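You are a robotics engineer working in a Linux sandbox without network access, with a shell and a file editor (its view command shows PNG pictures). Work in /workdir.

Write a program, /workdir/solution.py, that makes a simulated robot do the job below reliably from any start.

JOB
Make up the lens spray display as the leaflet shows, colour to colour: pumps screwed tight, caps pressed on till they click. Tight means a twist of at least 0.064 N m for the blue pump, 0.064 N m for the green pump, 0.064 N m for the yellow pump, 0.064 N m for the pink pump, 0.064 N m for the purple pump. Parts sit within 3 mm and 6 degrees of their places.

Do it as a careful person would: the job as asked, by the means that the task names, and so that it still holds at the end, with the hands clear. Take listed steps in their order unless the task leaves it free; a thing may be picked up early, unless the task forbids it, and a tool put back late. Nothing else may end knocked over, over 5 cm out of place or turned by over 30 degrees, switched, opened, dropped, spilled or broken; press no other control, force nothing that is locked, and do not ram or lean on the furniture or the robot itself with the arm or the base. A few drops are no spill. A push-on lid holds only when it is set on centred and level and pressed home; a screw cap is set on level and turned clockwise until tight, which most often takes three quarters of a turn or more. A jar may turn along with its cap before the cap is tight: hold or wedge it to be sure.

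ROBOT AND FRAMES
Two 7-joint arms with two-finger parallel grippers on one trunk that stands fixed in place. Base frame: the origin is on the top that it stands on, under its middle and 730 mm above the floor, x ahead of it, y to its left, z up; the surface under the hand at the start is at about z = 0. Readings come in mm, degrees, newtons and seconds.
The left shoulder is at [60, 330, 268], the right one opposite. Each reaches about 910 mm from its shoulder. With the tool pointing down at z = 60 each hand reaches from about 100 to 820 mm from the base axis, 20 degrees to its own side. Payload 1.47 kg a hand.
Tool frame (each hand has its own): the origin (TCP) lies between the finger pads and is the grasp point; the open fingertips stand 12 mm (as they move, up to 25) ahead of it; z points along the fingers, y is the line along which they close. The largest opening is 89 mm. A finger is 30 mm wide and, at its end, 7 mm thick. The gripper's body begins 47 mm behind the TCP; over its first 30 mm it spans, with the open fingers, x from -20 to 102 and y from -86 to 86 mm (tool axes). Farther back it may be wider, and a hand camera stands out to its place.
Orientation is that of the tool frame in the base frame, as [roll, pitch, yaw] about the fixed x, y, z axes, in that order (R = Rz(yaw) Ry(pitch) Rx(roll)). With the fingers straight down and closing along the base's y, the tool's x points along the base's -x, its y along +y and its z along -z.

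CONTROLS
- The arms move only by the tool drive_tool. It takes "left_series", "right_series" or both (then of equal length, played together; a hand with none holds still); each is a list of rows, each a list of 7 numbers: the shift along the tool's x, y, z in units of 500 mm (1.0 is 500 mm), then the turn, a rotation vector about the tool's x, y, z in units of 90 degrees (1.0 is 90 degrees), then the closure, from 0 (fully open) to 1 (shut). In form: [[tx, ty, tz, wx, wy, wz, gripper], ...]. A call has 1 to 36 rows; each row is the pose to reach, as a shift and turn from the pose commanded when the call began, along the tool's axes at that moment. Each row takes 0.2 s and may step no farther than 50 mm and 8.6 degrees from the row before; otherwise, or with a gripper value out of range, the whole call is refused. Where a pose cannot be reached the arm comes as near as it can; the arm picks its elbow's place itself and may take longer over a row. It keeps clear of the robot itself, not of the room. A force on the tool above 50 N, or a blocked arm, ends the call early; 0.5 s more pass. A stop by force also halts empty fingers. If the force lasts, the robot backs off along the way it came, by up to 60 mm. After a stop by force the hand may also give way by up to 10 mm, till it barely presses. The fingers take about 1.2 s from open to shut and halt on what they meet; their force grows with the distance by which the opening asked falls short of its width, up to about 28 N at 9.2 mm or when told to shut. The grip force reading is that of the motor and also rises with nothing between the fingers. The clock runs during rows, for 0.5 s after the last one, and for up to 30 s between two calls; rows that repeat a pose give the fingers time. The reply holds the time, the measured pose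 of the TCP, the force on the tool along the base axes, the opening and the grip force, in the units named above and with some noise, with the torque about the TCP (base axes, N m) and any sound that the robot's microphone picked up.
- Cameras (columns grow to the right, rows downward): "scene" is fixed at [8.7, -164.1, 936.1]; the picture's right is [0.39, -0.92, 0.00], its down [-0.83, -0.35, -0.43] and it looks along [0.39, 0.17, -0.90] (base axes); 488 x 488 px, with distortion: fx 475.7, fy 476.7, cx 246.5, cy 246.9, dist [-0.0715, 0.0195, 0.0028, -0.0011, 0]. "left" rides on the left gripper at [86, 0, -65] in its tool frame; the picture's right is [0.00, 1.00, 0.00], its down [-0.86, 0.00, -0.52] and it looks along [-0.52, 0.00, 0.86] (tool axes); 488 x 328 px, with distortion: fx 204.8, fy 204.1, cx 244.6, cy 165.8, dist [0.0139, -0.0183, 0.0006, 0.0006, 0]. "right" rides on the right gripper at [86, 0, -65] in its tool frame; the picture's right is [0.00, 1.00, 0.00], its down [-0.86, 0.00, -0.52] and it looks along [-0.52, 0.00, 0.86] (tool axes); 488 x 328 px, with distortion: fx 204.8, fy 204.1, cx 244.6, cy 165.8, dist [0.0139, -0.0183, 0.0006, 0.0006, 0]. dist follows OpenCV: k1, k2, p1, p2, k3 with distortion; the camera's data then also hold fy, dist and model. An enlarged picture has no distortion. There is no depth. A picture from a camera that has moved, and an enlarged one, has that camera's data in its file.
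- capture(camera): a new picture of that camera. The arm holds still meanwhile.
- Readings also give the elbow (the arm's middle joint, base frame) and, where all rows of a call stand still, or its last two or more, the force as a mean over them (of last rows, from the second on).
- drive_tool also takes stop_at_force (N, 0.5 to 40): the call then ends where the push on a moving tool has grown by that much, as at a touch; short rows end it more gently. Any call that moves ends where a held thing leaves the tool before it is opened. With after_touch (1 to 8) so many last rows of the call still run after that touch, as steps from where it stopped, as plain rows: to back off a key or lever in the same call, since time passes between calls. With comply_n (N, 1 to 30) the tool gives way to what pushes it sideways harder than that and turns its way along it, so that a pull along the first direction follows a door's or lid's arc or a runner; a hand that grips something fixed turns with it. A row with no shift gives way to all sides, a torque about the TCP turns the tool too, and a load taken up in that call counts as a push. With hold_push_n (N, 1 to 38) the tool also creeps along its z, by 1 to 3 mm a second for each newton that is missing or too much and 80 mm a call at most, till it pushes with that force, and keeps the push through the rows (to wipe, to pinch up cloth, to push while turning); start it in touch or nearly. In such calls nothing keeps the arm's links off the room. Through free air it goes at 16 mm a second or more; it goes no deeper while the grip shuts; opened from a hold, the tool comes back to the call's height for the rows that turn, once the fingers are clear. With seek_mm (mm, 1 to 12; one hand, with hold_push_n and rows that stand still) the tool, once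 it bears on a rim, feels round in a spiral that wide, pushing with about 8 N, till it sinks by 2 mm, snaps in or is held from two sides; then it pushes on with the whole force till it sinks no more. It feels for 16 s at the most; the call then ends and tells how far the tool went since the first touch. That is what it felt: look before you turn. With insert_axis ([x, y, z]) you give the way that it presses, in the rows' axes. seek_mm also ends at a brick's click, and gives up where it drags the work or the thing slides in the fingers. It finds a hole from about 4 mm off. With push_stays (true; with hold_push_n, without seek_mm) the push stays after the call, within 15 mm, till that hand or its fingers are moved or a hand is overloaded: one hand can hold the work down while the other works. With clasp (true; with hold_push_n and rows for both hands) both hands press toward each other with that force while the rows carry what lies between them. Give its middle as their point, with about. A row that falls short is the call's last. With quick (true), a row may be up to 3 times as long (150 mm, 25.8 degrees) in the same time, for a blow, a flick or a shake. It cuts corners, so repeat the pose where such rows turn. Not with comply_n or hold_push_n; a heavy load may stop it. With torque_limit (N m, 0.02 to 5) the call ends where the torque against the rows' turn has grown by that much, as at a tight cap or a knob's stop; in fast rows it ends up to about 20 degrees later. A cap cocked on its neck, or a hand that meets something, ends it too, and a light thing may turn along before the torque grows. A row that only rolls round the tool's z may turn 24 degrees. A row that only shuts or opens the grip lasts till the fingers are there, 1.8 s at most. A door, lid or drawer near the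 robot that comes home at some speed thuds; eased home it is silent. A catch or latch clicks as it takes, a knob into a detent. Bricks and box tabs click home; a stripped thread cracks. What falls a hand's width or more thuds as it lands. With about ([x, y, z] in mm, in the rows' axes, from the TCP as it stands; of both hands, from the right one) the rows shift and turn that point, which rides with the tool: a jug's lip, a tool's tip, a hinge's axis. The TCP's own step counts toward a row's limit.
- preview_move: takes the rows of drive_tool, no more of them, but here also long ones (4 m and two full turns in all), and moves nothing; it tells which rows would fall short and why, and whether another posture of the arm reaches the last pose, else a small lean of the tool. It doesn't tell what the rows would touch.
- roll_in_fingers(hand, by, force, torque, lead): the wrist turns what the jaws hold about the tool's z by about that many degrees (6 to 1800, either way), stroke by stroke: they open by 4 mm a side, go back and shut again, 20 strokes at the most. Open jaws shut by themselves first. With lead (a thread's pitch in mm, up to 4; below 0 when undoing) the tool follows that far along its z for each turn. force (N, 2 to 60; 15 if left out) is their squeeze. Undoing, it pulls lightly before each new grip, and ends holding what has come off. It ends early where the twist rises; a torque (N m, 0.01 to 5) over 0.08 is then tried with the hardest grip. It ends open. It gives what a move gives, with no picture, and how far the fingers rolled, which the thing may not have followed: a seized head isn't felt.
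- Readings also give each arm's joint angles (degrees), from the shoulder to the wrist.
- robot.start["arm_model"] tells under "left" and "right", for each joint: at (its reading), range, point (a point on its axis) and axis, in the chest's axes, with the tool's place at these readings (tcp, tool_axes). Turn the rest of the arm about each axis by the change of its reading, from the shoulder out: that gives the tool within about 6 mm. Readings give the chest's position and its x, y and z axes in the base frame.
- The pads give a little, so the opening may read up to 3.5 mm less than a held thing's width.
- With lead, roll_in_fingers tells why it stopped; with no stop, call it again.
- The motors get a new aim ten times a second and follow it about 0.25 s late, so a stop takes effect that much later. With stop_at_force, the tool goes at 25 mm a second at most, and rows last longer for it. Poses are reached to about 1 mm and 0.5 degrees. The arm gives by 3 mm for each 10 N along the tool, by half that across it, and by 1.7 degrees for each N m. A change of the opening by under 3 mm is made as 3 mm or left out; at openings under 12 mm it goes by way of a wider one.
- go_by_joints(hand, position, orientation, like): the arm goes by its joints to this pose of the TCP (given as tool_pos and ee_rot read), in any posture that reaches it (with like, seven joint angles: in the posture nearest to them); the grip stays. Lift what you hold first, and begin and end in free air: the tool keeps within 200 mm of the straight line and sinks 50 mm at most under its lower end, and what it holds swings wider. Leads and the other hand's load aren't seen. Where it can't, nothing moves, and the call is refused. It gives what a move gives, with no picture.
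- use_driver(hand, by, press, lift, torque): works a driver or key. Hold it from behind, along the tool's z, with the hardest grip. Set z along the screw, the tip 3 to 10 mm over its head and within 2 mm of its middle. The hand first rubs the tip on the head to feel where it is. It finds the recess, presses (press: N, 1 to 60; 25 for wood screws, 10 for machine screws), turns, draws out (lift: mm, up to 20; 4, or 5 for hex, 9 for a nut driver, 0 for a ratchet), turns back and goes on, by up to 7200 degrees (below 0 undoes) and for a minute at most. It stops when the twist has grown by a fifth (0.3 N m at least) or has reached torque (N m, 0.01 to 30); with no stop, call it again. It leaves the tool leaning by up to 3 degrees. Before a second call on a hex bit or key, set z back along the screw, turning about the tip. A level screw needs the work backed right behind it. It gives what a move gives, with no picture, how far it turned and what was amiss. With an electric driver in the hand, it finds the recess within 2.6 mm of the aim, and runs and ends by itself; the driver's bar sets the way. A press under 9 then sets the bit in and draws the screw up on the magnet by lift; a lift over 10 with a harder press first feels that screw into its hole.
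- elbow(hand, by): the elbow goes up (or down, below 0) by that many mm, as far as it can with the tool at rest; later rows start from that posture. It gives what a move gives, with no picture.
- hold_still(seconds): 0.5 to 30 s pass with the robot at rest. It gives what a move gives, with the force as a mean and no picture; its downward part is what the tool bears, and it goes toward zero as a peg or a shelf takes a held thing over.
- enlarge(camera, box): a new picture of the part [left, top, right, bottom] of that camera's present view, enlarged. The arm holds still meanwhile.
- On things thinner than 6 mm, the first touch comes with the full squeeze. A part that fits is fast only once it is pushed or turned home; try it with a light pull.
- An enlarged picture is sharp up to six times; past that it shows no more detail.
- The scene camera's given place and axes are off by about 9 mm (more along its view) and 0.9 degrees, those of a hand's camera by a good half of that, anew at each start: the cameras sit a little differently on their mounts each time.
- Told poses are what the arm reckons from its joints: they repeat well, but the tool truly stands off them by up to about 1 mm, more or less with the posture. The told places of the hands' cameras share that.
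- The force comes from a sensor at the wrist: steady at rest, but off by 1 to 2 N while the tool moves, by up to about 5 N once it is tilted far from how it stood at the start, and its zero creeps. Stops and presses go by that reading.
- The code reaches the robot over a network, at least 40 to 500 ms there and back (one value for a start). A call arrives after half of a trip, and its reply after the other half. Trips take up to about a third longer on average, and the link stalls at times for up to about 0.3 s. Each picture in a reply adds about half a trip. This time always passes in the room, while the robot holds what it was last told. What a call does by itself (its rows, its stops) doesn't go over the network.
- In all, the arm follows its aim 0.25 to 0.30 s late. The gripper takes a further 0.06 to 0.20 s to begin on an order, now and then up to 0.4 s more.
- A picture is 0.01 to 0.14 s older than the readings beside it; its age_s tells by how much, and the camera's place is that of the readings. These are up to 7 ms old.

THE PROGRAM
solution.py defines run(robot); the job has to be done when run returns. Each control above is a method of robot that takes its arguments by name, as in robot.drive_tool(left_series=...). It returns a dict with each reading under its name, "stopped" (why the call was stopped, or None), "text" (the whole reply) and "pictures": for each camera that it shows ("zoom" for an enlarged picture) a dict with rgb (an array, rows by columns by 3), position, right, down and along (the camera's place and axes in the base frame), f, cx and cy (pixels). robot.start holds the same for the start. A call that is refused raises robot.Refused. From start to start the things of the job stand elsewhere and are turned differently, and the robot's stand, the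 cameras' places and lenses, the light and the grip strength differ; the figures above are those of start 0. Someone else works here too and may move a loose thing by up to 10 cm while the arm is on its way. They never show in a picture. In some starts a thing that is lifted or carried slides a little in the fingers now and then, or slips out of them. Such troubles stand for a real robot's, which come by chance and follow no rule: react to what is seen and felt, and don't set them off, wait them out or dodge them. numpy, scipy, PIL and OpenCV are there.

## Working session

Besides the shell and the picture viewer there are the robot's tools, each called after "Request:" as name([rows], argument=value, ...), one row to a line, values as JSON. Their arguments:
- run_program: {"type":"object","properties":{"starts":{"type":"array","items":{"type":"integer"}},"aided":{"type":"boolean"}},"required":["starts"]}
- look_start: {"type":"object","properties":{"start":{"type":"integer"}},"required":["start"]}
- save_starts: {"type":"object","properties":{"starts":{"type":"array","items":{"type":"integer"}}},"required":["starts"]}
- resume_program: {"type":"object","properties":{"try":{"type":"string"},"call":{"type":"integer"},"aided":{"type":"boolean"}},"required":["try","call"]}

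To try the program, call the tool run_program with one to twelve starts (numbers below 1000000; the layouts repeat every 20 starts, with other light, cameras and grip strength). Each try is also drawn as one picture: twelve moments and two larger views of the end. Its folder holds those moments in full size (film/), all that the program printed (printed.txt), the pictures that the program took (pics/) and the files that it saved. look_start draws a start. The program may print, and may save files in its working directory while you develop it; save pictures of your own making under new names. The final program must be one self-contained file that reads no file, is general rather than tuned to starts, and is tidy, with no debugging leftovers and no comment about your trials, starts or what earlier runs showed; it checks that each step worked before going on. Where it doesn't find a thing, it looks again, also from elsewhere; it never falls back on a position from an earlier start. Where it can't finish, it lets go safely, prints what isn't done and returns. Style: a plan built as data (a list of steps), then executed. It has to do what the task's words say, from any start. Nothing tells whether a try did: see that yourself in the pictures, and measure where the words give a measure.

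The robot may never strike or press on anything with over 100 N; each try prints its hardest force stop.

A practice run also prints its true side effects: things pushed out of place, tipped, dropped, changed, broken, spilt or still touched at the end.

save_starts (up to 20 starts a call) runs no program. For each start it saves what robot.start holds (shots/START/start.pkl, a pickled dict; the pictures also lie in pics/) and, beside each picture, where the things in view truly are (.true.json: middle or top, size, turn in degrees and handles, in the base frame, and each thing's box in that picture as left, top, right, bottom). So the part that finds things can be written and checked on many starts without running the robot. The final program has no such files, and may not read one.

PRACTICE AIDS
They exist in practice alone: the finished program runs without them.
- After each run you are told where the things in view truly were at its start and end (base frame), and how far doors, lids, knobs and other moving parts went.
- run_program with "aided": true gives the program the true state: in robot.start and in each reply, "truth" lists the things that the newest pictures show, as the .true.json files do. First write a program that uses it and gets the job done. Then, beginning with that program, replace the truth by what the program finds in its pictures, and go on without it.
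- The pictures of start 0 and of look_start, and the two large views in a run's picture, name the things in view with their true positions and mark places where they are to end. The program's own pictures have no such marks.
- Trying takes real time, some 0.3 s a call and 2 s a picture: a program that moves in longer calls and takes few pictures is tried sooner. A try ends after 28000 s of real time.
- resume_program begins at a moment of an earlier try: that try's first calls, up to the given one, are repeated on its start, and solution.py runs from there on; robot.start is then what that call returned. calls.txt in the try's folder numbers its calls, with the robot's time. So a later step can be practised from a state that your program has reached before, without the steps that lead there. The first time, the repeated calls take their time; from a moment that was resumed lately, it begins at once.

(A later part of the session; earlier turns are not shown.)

```bash
cd /workdir; wc -l src/*; cat src/a_geometry.py src/b_motion.py
```

```text
   204 src/a_geometry.py
   303 src/b_motion.py
   302 src/c_vision.py
   139 src/d_models.py
   234 src/e_finding.py
   208 src/f_bench.py
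   204 src/g_grasps.py
   275 src/h_handling.py
   259 src/i_steps.py
    84 src/j_plan.py
  2212 total
"""Makes up the lens spray display: bottles, pumps, caps and header card.

Lengths are in mm, angles in degrees, forces in N. A pose is a 4 x 4 matrix in the base frame.
"""
from collections import Counter
from dataclasses import dataclass
from functools import lru_cache
from itertools import islice, product

import cv2
import numpy as np
from scipy.ndimage import gaussian_filter1d
from scipy.spatial.transform import Rotation

HANDS = ("left", "right")
COLOURS = ("blue", "green", "yellow", "pink", "purple")


class Trouble(Exception):
    """A step did not go as planned; it may be tried again."""


# ---------------------------------------------------------------- poses

def shift(x=0.0, y=0.0, z=0.0):
    pose = np.eye(4)
    pose[:3, 3] = x, y, z
    return pose


def turn(x=0.0, y=0.0, z=0.0):
    """The turn by a rotation vector."""
    pose = np.eye(4)
    pose[:3, :3] = Rotation.from_rotvec([x, y, z], degrees=True).as_matrix()
    return pose


def inverse(pose):
    return np.linalg.inv(pose)


def apply(pose, points):
    return np.asarray(points, float) @ pose[:3, :3].T + pose[:3, 3]


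def apply_all(poses, points):
    return points @ poses[:, :3, :3].transpose(0, 2, 1) + poses[:, None, :3, 3]


def rotvec(pose):
    return Rotation.from_matrix(pose[..., :3, :3]).as_rotvec(degrees=True)


def norm(v):
    return np.linalg.norm(v, axis=-1)


def heading(v):
    return float(np.degrees(np.arctan2(v[1], v[0])))


def lean(pose):
    """How far the pose's z is from upright."""
    return float(np.degrees(np.arccos(np.clip(pose[2, 2], -1, 1))))


def roll_pitch_yaw(pose):
    yaw, pitch = heading(pose[:, 0]), heading((norm(pose[:2, 0]), -pose[2, 0]))
    return [heading((turn(y=-pitch) @ turn(z=-yaw) @ pose)[1:3, 1]), pitch, yaw]


def wrap(angle, period=360.0):
    return (angle + period / 2) % period - period / 2


def flat(x, y, yaw=0.0, z=0.0):
    return shift(x, y, z) @ turn(z=yaw)


def between(a, b, part):
    """The pose that lies a part of the way from a to b."""
    step = inverse(a) @ b
    return a @ shift(*step[:3, 3] * part) @ turn(*rotvec(step) * part)


def differ(a, b, mm, degrees):
    step = inverse(a) @ b
    return norm(step[:3, 3]) > mm or norm(rotvec(step)) > degrees


def aim(yaw=0.0, tilt=0.0):
    """Fingers down, camera looking toward yaw; tilt swings the fingers toward the camera's side."""
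    return turn(z=yaw) @ turn(y=180 + tilt)


# ---------------------------------------------------------------- the arms

FULL_OPENING = 89.0
CAMERA_PLACE = np.array([86.0, 0, -65])

# Spheres round the links of the outstretched arm: link, x, y, z from the shoulder, radius.
LINK_SPHERES = np.array(
    [(0, 0, 0, z, 50) for z in (-235, -195, -155, -115)]
    + [(1, 0, 0, z, 50) for z in (-75, -35, 0)]
    + [(2, 0, y, z, 48) for y, z in ((45, 0), (85, 0), (85, 55), (80, 110), (40, 110), (0, 110), (0, 155))]
    + [(3, x, 0, z, 48) for x, z in ((0, 200), (25, 245), (52, 293))]
    + [(4, x, y, z, 45) for x, y, z in ((52, -45, 293), (52, -85, 293), (15, -85, 335), (-25, -80, 380),
                                       (-25, -40, 380), (-25, 0, 380), (-25, 0, 425))]
    + [(5, -25, y, z, r) for y, z, r in ((0, 470, 42), (-25, 515, 38), (-60, 550, 34), (-70, 590, 34), (-60, 635, 42))]
    + [(6, x, 0, z, 43) for x, z in ((-25, 635), (-65, 635), (-101, 610), (-101, 650), (-101, 690))]
    + [(7, -101, 0, 730, 42)], float)


def fingertip(width):
    """How far the fingertips stand ahead of the TCP at this opening."""
    return float(np.sqrt(55.0 ** 2 - (width / 2 - 8.9) ** 2) - 30.0)


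@lru_cache(maxsize=None)
def hand_spheres(width):
    """Spheres that fill the gripper at this opening: x, y, z in the tool frame, radius."""
    tip, pad = fingertip(width), width / 2
    knuckle = np.array([pad + 11, tip - 46])
    elbow = np.array([np.interp(width, (0, 40, 89), (40, 61, 78)), np.interp(width, (0, 40, 89), (-46, -48, -65))])
    half = [(x, pad + 3.5, tip - z, 3.5) for x in np.linspace(-12.5, 12.5, 5) for z in (3.5, 9, 16, 24, 32, 39)]
    half += [(x, pad + y, tip - 0.5, 0.5) for x in (-14.5, 14.5) for y in (0.5, 6.5)]
    half += [(x, pad + 9, tip - z, 4.5) for x in (-4, 4) for z in (13, 21, 29, 37)]
    half += [(x, *knuckle, 8) for x in (-8, 8)]
    half += [(0, *(knuckle + (elbow - knuckle) * k), 9) for k in (0.33, 0.66, 1.0)]
    half += [(0, (elbow[0] + 50) / 2, elbow[1] - 14, 10), (0, 33, -66, 23), (0, 28, -95, 29), (0, 15, -125, 36)]
    half += [(-45, 7, z, 17) for z in (-88, -108)]
    middle = [(0, 0, -66, 23), (0, 0, -95, 29), (91, 0, -79, 24), (50, 0, -110, 9), (66, 0, -100, 9)]
    return np.array(half + [(x, -y, z, r) for x, y, z, r in half] + middle, float)


class Arm:
    """Forward and inverse kinematics of one arm, for many postures at once."""

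    def __init__(self, model, chest):
        axes = np.array(model["axis"]) @ chest[:3, :3].T
        axes /= norm(axes)[:, None]
        points = apply(chest, model["point"])
        self.set_joints(axes, points)
        upright = self.links(-np.array([model["at"]]))[0]
        tool = chest @ shift(*model["tcp"])
        tool[:3, :3] = Rotation.from_matrix(chest[:3, :3] @ np.transpose(model["tool_axes"])).as_matrix()
        self.tool_upright = upright[7] @ tool
        self.set_joints(np.einsum("jab,jb->ja", upright[:7, :3, :3], axes),
                        np.array([apply(link, point) for link, point in zip(upright, points)]))
        self.low, self.high = np.transpose(model["range"])
        self.shoulder = self.points[0]
        self.side = np.sign(self.shoulder[1] - chest[1, 3])
        self.sphere_link = LINK_SPHERES[:, 0].astype(int)
        self.sphere_centres = self.shoulder + LINK_SPHERES[:, 1:4] * (1, -self.side, 1) @ chest[:3, :3].T

    def set_joints(self, axes, points):
        self.axes, self.points = axes, points
        self.twists = np.zeros((7, 4, 4))
        self.twists[:, :3, :3] = np.cross(np.eye(3), axes[:, None])
        self.twists[:, :3, 3] = np.cross(points, axes)

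    def links(self, joints):
        """For each posture, how the base and the seven links have moved from the outstretched arm."""
        angles = np.radians(joints)[..., None, None]
        steps = np.eye(4) + np.sin(angles) * self.twists + (1 - np.cos(angles)) * (self.twists @ self.twists)
        chain = [np.broadcast_to(np.eye(4), (len(joints), 4, 4))]
        for j in range(7):
            chain.append(chain[-1] @ steps[:, j])
        return np.stack(chain, 1)

    def tool(self, joints):
        return self.links(joints)[:, 7] @ self.tool_upright

    def spheres(self, joints):
        """The centres of the link spheres, and the tool's pose, for each posture."""
        links = self.links(joints)
        moved = links[:, self.sphere_link]
        centres = np.einsum("nsab,sb->nsa", moved[..., :3, :3], self.sphere_centres) + moved[..., :3, 3]
        return centres, links[:, 7] @ self.tool_upright

    def slack(self, joints):
        """How far each posture is from the nearest end of a joint's range."""
        return np.minimum(joints - self.low, self.high - joints).min(-1)

    def solve(self, poses, seeds, rounds=40, ease=0.0):
        """Postures near the seeds that reach the poses, and which of them do. Ease leads off the joints' ends."""
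        joints = np.array(seeds, float)
        middle, span = (self.low + self.high) / 2, (self.high - self.low) / 2
        for k in range(rounds + 1):
            links = self.links(joints)
            tool = links[:, 7] @ self.tool_upright
            error = np.c_[(poses[..., :3, 3] - tool[:, :3, 3]) / 300,
                          np.radians(rotvec(poses[..., :3, :3] @ tool[:, :3, :3].transpose(0, 2, 1)))]
            if k == rounds:
                return joints, norm(error) < 2e-3
            axes = np.einsum("njab,jb->nja", links[:, :7, :3, :3], self.axes)
            points = np.einsum("njab,jb->nja", links[:, :7, :3, :3], self.points) + links[:, :7, :3, 3]
            jacobian = np.concatenate([np.cross(axes, tool[:, None, :3, 3] - points) / 300, axes], 2)
            pull = -ease * ((joints - middle) / span) ** 5 * (k < rounds - 6)
            error -= np.einsum("nja,nj->na", jacobian, pull)
            gram = jacobian.transpose(0, 2, 1) @ jacobian + 1e-3 * np.eye(6)
            step = np.degrees((jacobian @ np.linalg.solve(gram, error[..., None]))[..., 0] + pull)
            step /= np.maximum(1, abs(step).max(1) / 25)[:, None]
            joints = np.clip(joints + step, self.low + 2, self.high - 2)


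# ---------------------------------------------------------------- keeping clear

LINK_MARGIN = 8.0
TRAVEL_MARGIN = 14.0
JOINT_SLACK = 8.0
LEAST_WRIST_BEND = 15.0
MOST_LEAN_OF_BOTTLE = 25.0


def box(pose, low, high, is_round=False):
    """A solid: the frame of its middle, its half sizes, and whether it is round about its z."""
    low, high = np.array(low, float), np.array(high, float)
    return pose @ shift(*(low + high) / 2), (high - low) / 2, is_round


# The camera mast on the trunk.
MAST = [box(shift(), (-45, -45, 0), (45, 45, 90)), box(shift(), (-135, -27, 70), (78, 27, 118)),
        box(shift(-25, 0, 110) @ turn(y=-14), (-32, -18, 0), (32, 18, 900))]
# The arms' pedestals, as wide as the robot takes them to be when it keeps clear of itself.
PEDESTALS = [box(shift(73, y), *shape) for y in (-333, 333) for shape in (
    ((-70, -70, 0), (70, 70, 95), True), ((-110, -68, 0), (3, 68, 95)),
    ((-60, -60, 0), (60, 60, 330), True), ((-53, -65, 0), (3, 65, 330)))]
WRIST = np.array([[0, 0, -150, 54.0]])
NO_ARM = np.array([[0, 0, 5000, 1.0]])


class Space:
    """The room as one arm meets it, with a given opening and load."""

    def __init__(self, arm, solids, other_arm, width, load=None):
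        self.arm, self.other_arm = arm, other_arm
        poses, self.halves, self.is_round = map(np.array, zip(*solids))
        self.frames = inverse(poses)
        reach = np.einsum("nab,nb->na", abs(poses[:, :3, :3]), self.halves)
        self.lows, self.highs = poses[:, :3, 3] - reach, poses[:, :3, 3] + reach
        self.hand = hand_spheres(round(width))
        if load is not None:
            self.hand = np.vstack([self.hand, load])
        self.bulky = (self.hand[:, 3] > 8) | (np.arange(len(self.hand)) % 7 == 0)

    def room_gap(self, centres, radii):
        """For each set of spheres, the least gap to the table and the solids; 40 stands for ample."""
        points, radii = centres.reshape(-1, 3), np.tile(radii, len(centres))
        gaps = np.minimum((points[:, 2] - radii) * np.where(radii < 5, 4, 1), 40.0)
        low, high = points - radii[:, None] - 40, points + radii[:, None] + 40
        for k in np.flatnonzero(((self.lows < high.max(0)) & (self.highs > low.min(0))).all(1)):
            near = np.flatnonzero((low[:, 2] < self.highs[k, 2]) & (high[:, 1] > self.lows[k, 1])
                                  & (low[:, 1] < self.highs[k, 1]) & (high[:, 0] > self.lows[k, 0])
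                                  & (low[:, 0] < self.highs[k, 0]))
            local = abs(apply(self.frames[k], points[near]))
            if self.is_round[k]:
                local[:, 0], local[:, 1] = norm(local[:, :2]), 0
            out = local - self.halves[k]
            distance = norm(np.maximum(out, 0)) + np.minimum(out.max(1), 0)
            gaps[near] = np.minimum(gaps[near], distance - radii[near])
        return gaps.reshape(len(centres), -1).min(1)

    @staticmethod
    def sphere_gap(a, a_radii, b, b_radii):
        square = (a * a).sum(-1)[..., None] + (b * b).sum(-1)[..., None, :] - 2 * a @ np.swapaxes(b, -1, -2)
        return (np.sqrt(np.maximum(square, 0)) - a_radii[:, None] - b_radii).min((-1, -2))

    def hand_centres(self, poses):
        return apply_all(poses, self.hand[:, :3])

    def hand_gap(self, poses):
        centres = self.hand_centres(np.asarray(poses))
        to_other = self.sphere_gap(centres[:, self.bulky], self.hand[self.bulky, 3],
                                   self.other_arm[:, :3], self.other_arm[:, 3])
        return np.minimum(self.room_gap(centres, self.hand[:, 3]), to_other - LINK_MARGIN)

    def link_gap(self, joints):
        """The least gap of the links to the room, to the other arm and to their own arm, less a margin."""
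        centres, tool = self.arm.spheres(joints)
        link, radii = self.arm.sphere_link, LINK_SPHERES[:, 4]
        moving, outer, inner = link >= 3, link >= 6, link <= 3
        hand, hand_radii = self.hand_centres(tool)[:, self.bulky], self.hand[self.bulky, 3]
        forearm = (link == 4) | (link == 5)
        return np.min([
            self.room_gap(centres[:, moving], radii[moving]) - LINK_MARGIN,
            self.sphere_gap(centres, radii, self.other_arm[:, :3], self.other_arm[:, 3]) - 20,
            self.sphere_gap(centres[:, outer], radii[outer], centres[:, inner], radii[inner]),
            self.sphere_gap(centres[:, forearm], radii[forearm], centres[:, link <= 1], radii[link <= 1]),
            self.sphere_gap(centres[:, link == 5], radii[link == 5], centres[:, link == 2], radii[link == 2]) + 10,
            self.sphere_gap(hand, hand_radii, centres[:, link <= 5], radii[link <= 5]) - LINK_MARGIN], 0)

    def follow(self, joints, poses):
        """Leads postures along straight moves through the poses: where they end, and their least slack."""
        slack = self.arm.slack(joints)
        for a, b in zip(poses, poses[1:]):
            step = inverse(a) @ b
            parts = int(max(norm(step[:3, 3]) / 35, norm(rotvec(step)) / 20)) + 1
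            for k in range(1, parts + 1):
                if not (slack > 0).any():
                    return joints, slack
                before = joints
                joints, reached = self.arm.solve(between(a, b, k / parts), joints, rounds=4)
                smooth = abs(joints - before).max(1) < 32
                slack = np.where(reached & smooth & (self.link_gap(joints) > 0),
                                 np.minimum(slack, self.arm.slack(joints)), -1)
        return joints, slack

    def postures(self, poses, near):
        """Postures at the first pose from which the arm can go straight through the others, best first."""
        natural = np.array([[50, -20, -20, 120, -10, 75, 0], [75, -35, -50, 125, -25, 85, 0],
                            [10, -20, 25, 125, 10, 75, 0], [40, 20, 0, 90, 0, 70, 0],
                            [100, -50, -75, 130, -50, 90, 0], [-20, -55, 65, 135, 45, 90, 0],
                            [50, -10, -20, 130, -70, 50, 0], [50, -10, 0, 130, 70, 50, 0],
                            [0, -60, 0, 150, 0, 100, 0], [95, 20, -10, 100, 0, 70, 0]], float)
        seeds = np.vstack([near, near] + [natural + (0, 0, 0, 0, 0, 0, roll) for roll in (-120, 0, 120)])
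        seeds[1, 6] *= -1
        joints, reached = self.arm.solve(poses[0], seeds, rounds=28, ease=0.12)
        joints = joints[reached & (joints[:, 5] > LEAST_WRIST_BEND)]
        if len(joints):
            joints = joints[self.link_gap(joints) > 4]
        if not len(joints):
            return joints
        _, slack = self.follow(joints, poses)
        odd = (abs(joints - natural[0]) * (0.5, 0.6, 0.6, 0.3, 0.6, 0.3, 0.1)).sum(1)
        cost = odd + 0.25 * abs(joints - near).max(1) + 4 * np.maximum(0, 30 - slack)
        cost += 4 * np.maximum(0, 30 - abs(joints[:, 5]))
        good = slack > JOINT_SLACK
        return joints[good][np.argsort(cost[good])]

    def route(self, start, goal, rng, upright=None):
        """Postures between which the joints can go straight from start to goal, or None.

        Upright is a direction in the tool frame that has to keep pointing up."""
        arm = self.arm
        ends = np.array([start, goal])
        margin = min(TRAVEL_MARGIN, 0.7 * self.hand_gap(arm.tool(ends)).min() - 0.5)
        link_margin = min(0.0, self.link_gap(ends).min() - 2)

        def clear(joints):
            tool = arm.tool(joints)
            far = np.minimum(*(norm(tool[:, :3, 3] - end[:3, 3]) for end in arm.tool(ends)))
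            good = self.hand_gap(tool) > np.minimum(TRAVEL_MARGIN, margin + 0.15 * far)
            if upright is not None:
                good &= tool[:, 2, :3] @ upright > np.cos(np.radians(MOST_LEAN_OF_BOTTLE))
            return good & (self.link_gap(joints) > link_margin)

        def free(a, b):
            line = np.linspace(a, b, int(abs(b - a).max() / 1.5) + 3)[1:-1]
            return all(clear(line[k::4]).all() for k in (2, 0, 1, 3) if len(line[k::4]))

        nodes, known = ends, {}
        for spread in (None, 0, 15, 35, 60):
            if spread is not None:
                parts = np.r_[0, 0, 0, 1, 1, 1, rng.random(24)][:, None]
                seeds = start + (goal - start) * parts + rng.normal(0, 1, (30, 7)) * spread
                poses = arm.tool(seeds)
                poses[:, 2, 3] = np.maximum(poses[:, 2, 3], ends_height := arm.tool(ends)[:, 2, 3].min())
                poses[:, 2, 3] += np.tile([40, 100, 190], 10) * (poses[:, 2, 3] < ends_height + 250)
                if upright is not None:
                    for pose in poses:
                        right = Rotation.align_vectors([0, 0, 1], pose[:3, :3] @ upright)[0]
                        pose[:3, :3] = right.as_matrix() @ pose[:3, :3]
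                more, reached = arm.solve(poses, seeds, rounds=12)
                nodes = np.vstack([nodes, more[reached & clear(more)]])
            for _ in range(40):
                path = self.shortest(nodes, known)
                if path is None:
                    break
                for i, j in zip(path, path[1:]):
                    if (i, j) not in known:
                        known[i, j] = known[j, i] = free(nodes[i], nodes[j])
                if all(known[edge] for edge in zip(path, path[1:])):
                    return nodes[path]
        return None

    @staticmethod
    def shortest(nodes, known):
        """The shortest way from node 0 to node 1 over edges not known to be blocked."""
        cost = norm((nodes[:, None] - nodes) * (1, 1, 1, 1, 0.7, 0.7, 0.4)) + 25
        for edge, is_free in known.items():
            cost[edge] = cost[edge] * 0.8 if is_free else np.inf
        total = np.r_[0, np.full(len(nodes) - 1, np.inf)]
        came = np.zeros(len(nodes), int)
        for _ in range(5):
            offer = total[:, None] + cost
            came = np.where(offer.min(0) < total, offer.argmin(0), came)
            total = np.minimum(total, offer.min(0))
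        if not np.isfinite(total[1]):
            return None
        path = [1]
        while path[0]:
            path.insert(0, came[path[0]])
        return path


# ---------------------------------------------------------------- moving

class Link:
    """The line to the robot; it keeps the newest readings."""

    def __init__(self, robot):
        self.robot, self.reading = robot, robot.start

    def call(self, control, **arguments):
        try:
            reply = getattr(self.robot, control)(**arguments)
        except self.robot.Refused as why:
            raise Trouble(f"{control} was refused: {why}") from None
        if "left_tool_pos" in reply:
            self.reading = reply
        return reply


class Hand:
    """One arm with its gripper and camera: readings and plain moves."""

    def __init__(self, link, name):
        start = link.robot.start
        chest = shift(*start["chest position"])
        chest[:3, :3] = np.transpose(start["chest axes"])
        self.link, self.name = link, name
        self.arm = Arm(start["arm_model"][name], chest)
        self.closure = float(np.clip(1 - self.width / FULL_OPENING, 0, 1))
        self.mount = None       # the camera's pose in the tool frame
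        self.cast = None        # the camera's colour cast
        self.parking = None     # the posture in which the arm is out of the way
        self.load = None        # the thing in the fingers
        self.grasp = None       # the tool's pose in that thing's frame

    def read(self, what):
        return np.array(self.link.reading[f"{self.name}_{what}"], float)

    @property
    def pose(self):
        pose = shift(*self.read("tool_pos"))
        pose[:3, :3] = Rotation.from_euler("xyz", self.read("ee_rot"), degrees=True).as_matrix()
        return pose

    @property
    def height(self):
        return float(self.read("tool_pos")[2])

    @property
    def load_pose(self):
        return self.pose @ inverse(self.grasp)

    @property
    def joints(self):
        return self.read("joint angles")

    @property
    def width(self):
        return float(self.read("gripper_width"))

    def spheres(self, joints):
        centres, tool = self.arm.spheres(joints[None])
        hand = hand_spheres(round(self.width))
        hand = hand[(hand[:, 3] > 8) | (np.arange(len(hand)) % 5 == 0)]
        return np.r_[np.c_[centres[0], LINK_SPHERES[:, 4]], np.c_[apply(tool[0], hand[:, :3]), hand[:, 3] + 4]]

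    def play(self, shifts, turns, **options):
        rows = np.c_[np.divide(shifts, 500), np.divide(turns, 90), np.full(len(shifts), self.closure)]
        return self.link.call("drive_tool", **{f"{self.name}_series": rows.round(6).tolist()}, **options)

    def drive(self, poses, **options):
        """Plays any number of poses as rows, till one is stopped."""
        for first in range(0, len(poses), 36):
            steps = inverse(self.pose) @ np.array(poses[first:first + 36])
            reply = self.play(steps[:, :3, 3], rotvec(steps), **options)
            if reply["stopped"]:
                return reply
        short = "out of reach" in reply["text"] and differ(self.pose, poses[-1], 2, 2)
        return {**reply, "stopped": f"the {self.name} arm cannot get there" if short else None}

    def roll(self, angle, pace, **options):
        """Turns about the tool's z, at most pace degrees a row."""
        turns = np.linspace((0, 0, 0), (0, 0, angle), int(abs(angle) / pace) + 2)[1:]
        return self.play(np.zeros_like(turns), turns, **options)

    def line(self, *goals, pace=30.0, turn_pace=7.0, **options):
        """Goes straight through the goals, at most pace mm and turn_pace degrees a row."""
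        poses = []
        for a, b in zip((self.pose, *goals), goals):
            step = inverse(a) @ b
            count = int(max(norm(step[:3, 3]) / pace, norm(rotvec(step)) / turn_pace)) + 1
            poses += [between(a, b, k / count) for k in range(1, count + 1)]
        return self.drive(poses, **options)

    def rise(self, height, **options):
        return self.line(shift(z=height) @ self.pose, **options)

    def grip(self, width):
        self.closure = float(np.clip(1 - width / FULL_OPENING, 0, 1))
        return self.drive([self.pose])

    def swing(self, joints):
        """Goes to a posture by the joints; where that is refused, by rows along the same way."""
        pose = self.arm.tool(joints[None])[0]
        try:
            return self.link.call("go_by_joints", hand=self.name, position=pose[:3, 3].tolist(),
                                  orientation=roll_pitch_yaw(pose), like=joints.tolist())
        except Trouble:
            way = self.arm.tool(np.linspace(self.joints, joints, 200))
            steps = inverse(way[:-1]) @ way[1:]
            rows = np.cumsum(np.maximum(norm(steps[:, :3, 3]) / 30, norm(rotvec(steps)) / 6))
            return self.drive([*way[1:][np.diff(rows.astype(int), prepend=0) > 0], pose])
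```

```bash
cd /workdir; cat src/f_bench.py
```

```text
# ---------------------------------------------------------------- the bench

HOVER = 100.0
SURE, LIKELY, UNLIKELY = 0.45, 0.33, 0.15

# The arms keep over these till the table has been looked at, and over the last on every way through the air.
UNSEEN = [box(shift(), (x, -600, 0), (900, 900, z)) for x, z in ((100, 170), (520, 215), (590, 275))]
LOOSE_THINGS = box(shift(), (100, -450, 0), (700, 450, 85))


def lookout(x, y, z, yaw, tilt):
    """The tool's pose that puts its camera at a place."""
    return shift(x, y, z) @ aim(yaw, tilt) @ shift(*-CAMERA_PLACE)


PARKING = {"left": lookout(330, 400, 400, -90, 10), "right": lookout(330, -400, 400, 90, 10)}
LOOKOUTS = {"left": [(480, 130, 420, -15, 22), (330, 60, 370, -70, 22), (190, 130, 370, 25, 22)],
            "right": [(190, -130, 370, -25, 22), (330, -90, 370, 70, 22), (480, -170, 420, 15, 22)]}


class Bench:
    """The two hands, and what is known of the things on the table."""

    def __init__(self, robot):
        self.link = Link(robot)
        self.hands = [Hand(self.link, name) for name in HANDS]
        self.block, self.holder, self.card = Thing("block"), Thing("holder"), Thing("card")
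        self.stand = Thing("stand", base=self.card, lost=False)
        self.parts = {(kind, colour): Thing(kind, colour) for kind in ("bottle", "pump", "cap") for colour in COLOURS}
        self.things = [self.block, self.holder, self.card, self.stand, *self.parts.values()]
        self.fixtures = MAST + PEDESTALS + UNSEEN
        self.surveyed = False
        self.holder_home = None     # where the holder stood before it was slid aside
        self.done = set()           # the parts that are fitted for good, and the other steps that are over
        self.tours = 0
        self.rng = np.random.default_rng(0)
        for hand in self.hands:
            space = Space(hand.arm, self.fixtures, NO_ARM, FULL_OPENING)
            hand.parking = space.postures([PARKING[hand.name]], hand.joints)[0]

    def solids(self, *without):
        """All that is in the way, but for the things named and those in the hands."""
        without += tuple(hand.load for hand in self.hands)
        return self.fixtures + [solid for thing in self.things if thing not in without for solid in thing.solids()]

    def move(self, thing, pose):
        """Notes a thing's new pose, and moves along what is fixed to it."""
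        for rider in self.riders(thing):
            rider.pose = pose @ inverse(thing.pose) @ rider.pose
        thing.pose, thing.lost, thing.searches = pose, False, 0

    def riders(self, thing):
        return [rider for rider in self.things if rider.base is thing]

    def put_on_block(self, part):
        part.base = self.block
        self.block.filled = tuple(rider.colour for rider in self.riders(self.block) if rider.kind == "bottle")

    def take_off_block(self, part):
        part.base, part.lost = None, True
        self.block.filled = tuple(rider.colour for rider in self.riders(self.block) if rider.kind == "bottle")
        self.done.discard(part)

    def other(self, hand):
        return self.hands[hand is self.hands[0]]

    # ---- ways through the air

    def space(self, hand, width, *without):
        """The room of a hand while the other is parked."""
        other = self.other(hand)
        return Space(hand.arm, self.solids(*without), other.spheres(other.parking), width)

    def go(self, hand, postures):
        """Takes the arm, with its load, to the first of the postures that it can get to."""
        other, load, upright = self.other(hand), None, None
        if hand.load:
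            load = hand.load.spheres()
            load[:, :3] = apply(inverse(hand.grasp), load[:, :3])
            if hand.load.kind in ("bottle", "card") and lean(hand.load_pose) < 15:
                upright = hand.grasp[2, :3]
        space = Space(hand.arm, self.solids() + [LOOSE_THINGS], other.spheres(other.joints), hand.width, load)
        for posture in postures[:3]:
            route = space.route(hand.joints, posture, self.rng, upright)
            if route is not None:
                for joints in route[1:]:
                    expect_free(hand.swing(joints))
                return
        raise Trouble(f"the {hand.name} arm finds no way there")

    def is_parked(self, hand):
        return abs(hand.joints - hand.parking).max() < 10

    def park(self, hand):
        if not self.is_parked(hand):
            self.go(hand, [hand.parking])

    def travel(self, hand, postures):
        self.park(self.other(hand))
        self.go(hand, postures)

    def nearer_first(self, *poses):
        """The hands, the one on the side of the poses first; the one at work is a little ahead."""
        y = np.mean([pose[1, 3] for pose in poses])
        return sorted(self.hands, key=lambda hand: 60 * self.is_parked(hand) - hand.arm.side * y)

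    # ---- looking

    def look(self, hand, *close_ups):
        """A picture from the hand, and an enlarged one round each set of points."""
        wide = self.view(hand, self.link.call("capture", camera=hand.name)["pictures"][hand.name])
        return [wide] + [self.enlarge(hand, wide.box_round(points)) for points in close_ups]

    def look_with_both(self, hand, points):
        return self.look(hand, points) + self.look(self.other(hand), points)

    def enlarge(self, hand, part):
        return self.view(hand, self.link.call("enlarge", camera=hand.name, box=part)["pictures"]["zoom"])

    def view(self, hand, picture):
        other = self.other(hand)
        return View(picture, hand, other.spheres(other.joints))

    def tour(self):
        """Takes each hand round its lookouts, placed a little otherwise each time, and gives the views from each."""
        spread = np.array([30, 30, 15, 15, 4]) * (self.tours > 0)
        self.tours += 1
        for hand in self.hands:
            if hand.load:
                continue
            if hand.width < FULL_OPENING - 3:
                hand.grip(FULL_OPENING)
            space = self.space(hand, FULL_OPENING)
            for place in (*LOOKOUTS[hand.name], None):
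                if place is None:
                    self.park(hand)
                else:
                    postures = space.postures([lookout(*place + spread * self.rng.uniform(-1, 1, 5))], hand.joints)
                    if not len(postures):
                        continue
                    (self.travel if self.surveyed else self.go)(hand, postures)
                yield self.look(hand) + [self.enlarge(hand, part) for part in ([0, 0, 298, 200], [190, 0, 488, 200])]

    def find(self, thing, views):
        """The best match for a thing anywhere in the views; it counts for less if they show little of it."""
        if thing.kind == "block":
            score, pose = find_block(views, thing, self.hiders(thing, *self.riders(thing)))
        elif thing.kind == "holder":
            score, pose = find_holder(views)
        elif thing.kind == "card":
            score, pose = find_card(views)
        else:
            others = [part for part in self.parts.values() if part.colour == thing.colour and not part.lost]
            score, pose = find_part(views, thing, self.hiders(thing), [part for part in others if part is not thing])
        if score:
            score *= min(1, 3 * max(view.sees(apply(pose, thing.edges.point)).mean() for view in views))
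        return score, pose

    def hiders(self, *without):
        """All that can stand in a line of sight, but for the things named."""
        held = [hand for hand in self.hands if hand.load and hand.load not in without]
        return self.solids(*without) + [solid for hand in held for solid in hand.load.solids(hand.load_pose)]

    def refind(self, thing, views, least=LIKELY, trust=LIKELY):
        """Fits a thing anew where it was. If it fits less than least there, looks for it all over the views.
        A new pose is taken only if it fits better than trust."""
        score, pose = match_in_place(views, thing, self.hiders(thing)) if thing.pose is not None else (0.0, None)
        if score < least:
            (score, pose), least = self.find(thing, views), max(least, trust)
        if score > trust:
            self.move(thing, pose)
        thing.lost = score < least
        return score

    def watch(self, views, *besides):
        """Follows the loose things that are near and in plain view, since someone may have moved them."""
        wide = views[0]
        for thing in self.things:
            if thing.base or thing.lost or thing in (*besides, self.stand, *(hand.load for hand in self.hands)):
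                continue
            corners = apply(thing.pose, thing.corners)
            near = norm(corners - wide.pose[:3, 3]).min() < 330
            if near and wide.sees(corners, self.hiders(thing, *self.riders(thing))).mean() > 0.8:
                self.refind(thing, views, UNLIKELY, SURE)

    def search(self, wanted):
        """Goes round the lookouts till the wanted things are found, and those that turn out to have moved too."""
        given_up = [thing for thing in self.things if thing.lost and thing not in wanted]
        for thing in wanted:
            thing.searches += 1
        views = []
        for more in self.tour():
            views = views[-6:] + more
            self.watch(more)
            lost = [thing for thing in self.things if thing.lost and thing not in given_up]
            for thing in lost:
                least = SURE if thing.searches < 2 else LIKELY
                if len(views) > 3:
                    self.refind(thing, views, least, least)
            if not any(thing.lost for thing in lost):
                break


def expect_free(reply):
    if reply["stopped"]:
        raise Trouble(reply["stopped"])
```

```bash
cd /workdir; cat src/h_handling.py
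```

```text
# ---------------------------------------------------------------- taking and putting down

def take(bench, way, thing, *onward):
    """Goes over a thing, looks where it is now, and shuts the fingers on it."""
    hand, planned = way.hand, thing.pose @ way.grasp
    hand.grip(best_opening(bench, hand, thing, planned))
    bench.travel(hand, reaching(bench, hand, thing, planned, *onward))
    views = (bench.look_with_both if is_lying_pump(thing) else bench.look)(hand, apply(thing.pose, thing.corners))
    bench.refind(thing, views)
    bench.watch(views, thing)
    tool = thing.pose @ way.grasp
    if thing.lost or differ(planned, tool, 10, 10):
        raise Trouble(f"the {thing} is not where it was")
    if bench.space(hand, hand.width, thing).hand_gap([tool])[0] < 0.5:
        raise Trouble(f"there is less room round the {thing} than it seemed")
    if hand.line(*down_to(tool), stop_at_force=5)["stopped"]:
        if differ(hand.pose, tool, 3, 2):
            thing.failed, thing.lost = (*thing.failed, tool), True
            raise Trouble(f"the hand did not get down to the {thing}")
        hand.rise(1.5)
    error, opening = inverse(tool) @ hand.pose, hand.width
    hand.grip(0)
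    if not fills(thing, hand):
        thing.failed, thing.lost = (*thing.failed, tool), True
        hand.grip(opening)
        raise Trouble(f"the fingers did not shut on the {thing} as they should")
    hand.load, hand.grasp = thing, way.grasp @ shift(error[0, 3], 0, error[2, 3])


def fills(thing, hand):
    """Whether the fingers stand as they do when they hold this thing."""
    width = GRIPS[thing.kind].width
    return max(1.2, width - 4) < hand.width < width + 2.5


def lift(bench, way, thing):
    take(bench, way, thing)
    for rider in bench.riders(thing):
        rider.base = None
    expect_free(way.hand.line(down_to(way.hand.pose)[0]))
    check_load(way.hand)


def bring(bench, hand, goals):
    """Carries the load to where it hangs over the best of the goals, and gives that goal."""
    part = hand.load
    way = best_way(bench, part, goals, AMPLE_GAP) or best_way(bench, part, goals, LEAST_GAP)
    if way is None:
        raise Trouble(f"the {part} cannot be put there as it is held")
    bench.travel(hand, reaching(bench, hand, part, way.goal @ hand.grasp))
    return way.goal


def check_load(hand):
    if not fills(hand.load, hand):
        raise Trouble(f"the {hand.load} has left the fingers")


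def note_slide(bench, hand):
    """Looks from two sides how the load sits in the fingers by now."""
    views = bench.look_with_both(hand, apply(hand.load_pose, hand.load.corners))
    hand.grasp = match_in_hand(views[1::2], hand.load, hand.pose, hand.grasp, bench.solids())


def let_go(bench, hand, pose):
    """Opens the fingers on a load that has come to rest at a pose, and draws the hand back."""
    thing = hand.load
    hand.grip(best_opening(bench, hand, thing, hand.pose))
    bench.move(thing, pose)
    hand.load, thing.failed = None, ()
    expect_free(hand.rise(HOVER))


def put_down(bench, hand, goals):
    """Sets the load down at one of the goals, and looks how it has come to rest."""
    part, goal = hand.load, bring(bench, hand, goals)
    check_load(hand)
    bench.watch(bench.look(hand))
    end = goal @ hand.grasp
    if not hand.line(shift(z=HOVER) @ end, shift(z=15) @ end, stop_at_force=4)["stopped"]:
        hand.line(shift(z=-4) @ end, pace=2, stop_at_force=2.5)
    if hand.height > end[2, 3] + 25:
        part.pose = None
        raise Trouble(f"the {part} met something before it was down")
    let_go(bench, hand, goal)
    bench.refind(part, bench.look(hand, apply(goal, part.corners)), SURE)


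def unload(bench, hand):
    """Frees a hand: its load goes where it came from or to an open place, if need be just as it is held."""
    part = hand.load
    places = [part.pose] + [place for place in islice(resting_places(bench, part), 10) if bench.rng.random() < 0.6]
    goals = np.reshape([spins(part, place) for place in places if place is not None], (-1, 4, 4))
    if not len(goals) or best_way(bench, part, goals, LEAST_GAP) is None:
        goals = np.array([flat(x, y) @ aim(yaw) @ inverse(hand.grasp)
                          for x, y, _ in open_spots(bench, part) for yaw in range(0, 360, 90)])
        low = min(apply(goals[0], part.corners)[:, 2].min(), (goals[0] @ hand.grasp)[2, 3] - 27)
        goals = shift(z=1 - low) @ goals
    put_down(bench, hand, goals)


def lay_aside(bench, part, least_gap, onward=None):
    """Moves a part to an open place, one from which it can go on to the onward goals; tells whether it could."""
    if not len(pick_costs(bench.solids(part), part, least_gap)[0]):
        return False
    for place in islice(resting_places(bench, part), 14):
        goals = spins(part, place)
        way = best_way(bench, part, goals, least_gap)
        if way and (onward is None or part.pose[2, 2] < -0.7 or best_way(bench, part, onward, least_gap, place)):
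            lift(bench, way, part)
            put_down(bench, way.hand, goals)
            return True
    return False


def slide_holder(bench, goal):
    """Slides the pump holder over the table; tells whether a hand could."""
    holder = bench.holder
    way = best_way(bench, holder, goal[None], LEAST_GAP)
    if way is None or not len(reaching(bench, way.hand, holder, holder.pose @ way.grasp, goal @ way.grasp)):
        return False
    hand = way.hand
    take(bench, way, holder, goal @ way.grasp)
    if bench.holder_home is None:
        bench.holder_home = holder.pose
    hand.rise(2.5)
    hand.line(shift(z=2.5) @ goal @ hand.grasp, pace=5, turn_pace=1.5, stop_at_force=7)
    hand.rise(-3)
    let_go(bench, hand, flat(*hand.load_pose[:2, 3], heading(hand.load_pose[:, 0])))
    views = bench.look(hand)
    bench.refind(holder, views)
    bench.watch(views, holder)
    return True


def make_room(bench, part, least_gap):
    """Moves the holder or a loose part that keeps the fingers from a part; tells whether it did."""
    holder = bench.holder
    picks, costs = (values[:60] for values in pick_costs(bench.solids(part, holder), part, least_gap))
    loose = [other for other in bench.parts.values() if not (other.base or other.lost)]
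    carries = any(other.pose[2, 3] > HOLDER_HEIGHT - 5 for other in loose)
    if len(picks) and not carries and np.isinf(crowding(holder.solids(), part, picks, least_gap)).any():
        poses, travel = slides(bench)
        totals = travel / 12 + [(costs + crowding(holder.solids(pose), part, picks, least_gap)).min() for pose in poses]
        for k in np.argsort(totals)[:4]:
            if np.isfinite(totals[k]) and travel[k] and slide_holder(bench, poses[k]):
                return True
    loose.sort(key=lambda other: norm(other.pose[:3, 3] - part.pose[:3, 3]))
    for other in [other for other in loose if other is not part][:2]:
        if len(pick_costs(bench.solids(part, other), part, least_gap)[0]) and lay_aside(bench, other, least_gap):
            return True
    return False


def fetch(bench, part, goals, insist):
    """Takes up a part so that it can go to one of the goals, and gives the hand. If it is hard to get at,
    that is put off, unless insist is set: then it is first laid elsewhere, or room is made."""
    for hand in bench.hands:
        if hand.load is part:
            return hand
    if part.lost:
        raise Trouble(f"the {part} is not found")
    for least_gap in (AMPLE_GAP, LEAST_GAP):
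        for _ in range(3):
            if way := best_way(bench, part, goals, least_gap):
                lift(bench, way, part)
                return way.hand
            if not insist:
                raise Trouble(f"the {part} is hard to get at")
            if part is bench.card or not (lay_aside(bench, part, least_gap, goals) or make_room(bench, part, least_gap)):
                break
    raise Trouble(f"no hand can get at the {part}")


# ---------------------------------------------------------------- fitting parts to the display

@dataclass
class Seat:
    """How high over its pocket's floor a kind of part is let go, how far it has gone in by then, and by how much
    it may stop short of that.

    A stout part that meets a rim feels round for the opening. A slender one would tip in the fingers;
    it is raised and tried again a little to one side, the way it can slide between the pads."""
    height: float
    depth: float
    slack: float = 10.0
    feels: bool = True
    asides: tuple = (0, 0, 0)


SEATS = {"bottle": Seat(0, 20),
         "pump": Seat(BOTTLE_HEIGHT, TUBE_LENGTH, 4.5, False, (0, 4, -4)),
         "cap": Seat(SHOULDER + COLLAR_HEIGHT, PUMP_HEIGHT - COLLAR_HEIGHT)}


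def seat_of(part):
    """Where a part is let go, in the block's frame."""
    return SLOT if part.kind == "card" else POCKETS[part.colour] @ shift(z=SEATS[part.kind].height)


def sight_block(bench, hand, views):
    """The block's pose as the hand that took the views has to take it, the arm's own small errors included.
    Where they show it poorly, the other hand looks too."""
    block = bench.block
    if match_in_place(views, block, bench.hiders(block))[0] < SURE:
        bench.refind(block, views + bench.look(bench.other(hand), apply(block.pose, block.corners)), 0.25)
    else:
        bench.refind(block, views)
    if block.lost:
        raise Trouble("the block is not where it was")
    return fit(views, block.edges, block.pose, (2, 2, 0.7, 0.15, 0.15, 1), (2.5, 1.5, 1), bench.hiders(block))


def hang_over_seat(bench, hand):
    """Carries the load over its seat, wherever the block is by now; gives its goal in the block's frame."""
    for _ in range(3):
        before = bench.block.pose
        goal = inverse(before) @ bring(bench, hand, spins(hand.load, before @ seat_of(hand.load)))
        views = bench.look(hand)
        sight_block(bench, hand, views)
        bench.watch(views, bench.block)
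        if not differ(before, bench.block.pose, 10, 5):
            return goal
    raise Trouble("the block does not stay in its place")


def insert(bench, hand):
    """Lowers the load into its seat till it bears; gives its pose there and what was heard."""
    part, seat = hand.load, SEATS[hand.load.kind]
    goal = hang_over_seat(bench, hand)
    for aside in seat.asides:
        over = shift(z=seat.depth + 10) @ bench.block.pose @ goal
        above = shift(z=max(0, hand.height - (over @ hand.grasp)[2, 3])) @ over
        if hand.line(above @ hand.grasp, over @ hand.grasp, stop_at_force=4)["stopped"]:
            hand.rise(10)
        check_load(hand)
        views = bench.look(hand, np.vstack([apply(shift(z=z) @ over, part.corners) for z in (0, -25)]))
        pose = sight_block(bench, hand, views) @ goal
        end = pose @ hand.grasp
        end[:3, 3] += apply(turn(z=heading(end[:, 1]) - 90), (aside, 0, 0))
        heard = hand.line(shift(z=seat.depth + 5) @ end, shift(z=-7) @ end, pace=2.5, stop_at_force=3)["text"]

        def is_short(by):
            return hand.height > end[2, 3] + by and "snap" not in heard

        if seat.feels and is_short(seat.depth / 2):
            heard += hand.rise(end[2, 3] - 7 - hand.height, pace=2, stop_at_force=7)["text"]
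        if seat.feels and is_short(seat.depth / 2):
            down = (-hand.pose[2, :3]).tolist()
            heard += hand.drive([hand.pose] * 3, hold_push_n=5, seek_mm=3, insert_axis=down)["text"]
            heard += hand.rise(end[2, 3] - 7 - hand.height, pace=2.5, stop_at_force=3)["text"]
        check_load(hand)
        if not is_short(seat.slack):
            return bench.block.pose @ goal, heard
        hand.rise(end[2, 3] + seat.depth + 12 - hand.height, pace=10)
        if part.kind == "bottle":
            note_slide(bench, hand)
    raise Trouble(f"the {part} does not go into its place")


def offset_from(bench, views, block_pose, part):
    """How well a part on the block is seen at its pose, and how much higher than that it stands."""
    pose = block_pose @ inverse(bench.block.pose) @ part.pose
    guesses = [pose @ shift(z=z) for z in np.arange(-3, 13, 1.5)]
    score, found = match(views, outline(part.kind, part.colour, pale="any"), guesses, (0.6, 0.6, 3, 1, 1, 1),
                         bench.hiders(part), 1.2)
    return score, (inverse(pose) @ found)[2, 3]


def is_seated(bench, views, block_pose, part):
    """Whether a part is seen to sit on the block where it should."""
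    score, height = offset_from(bench, views, block_pose, part)
    return score > UNLIKELY and abs(height) < 6
```

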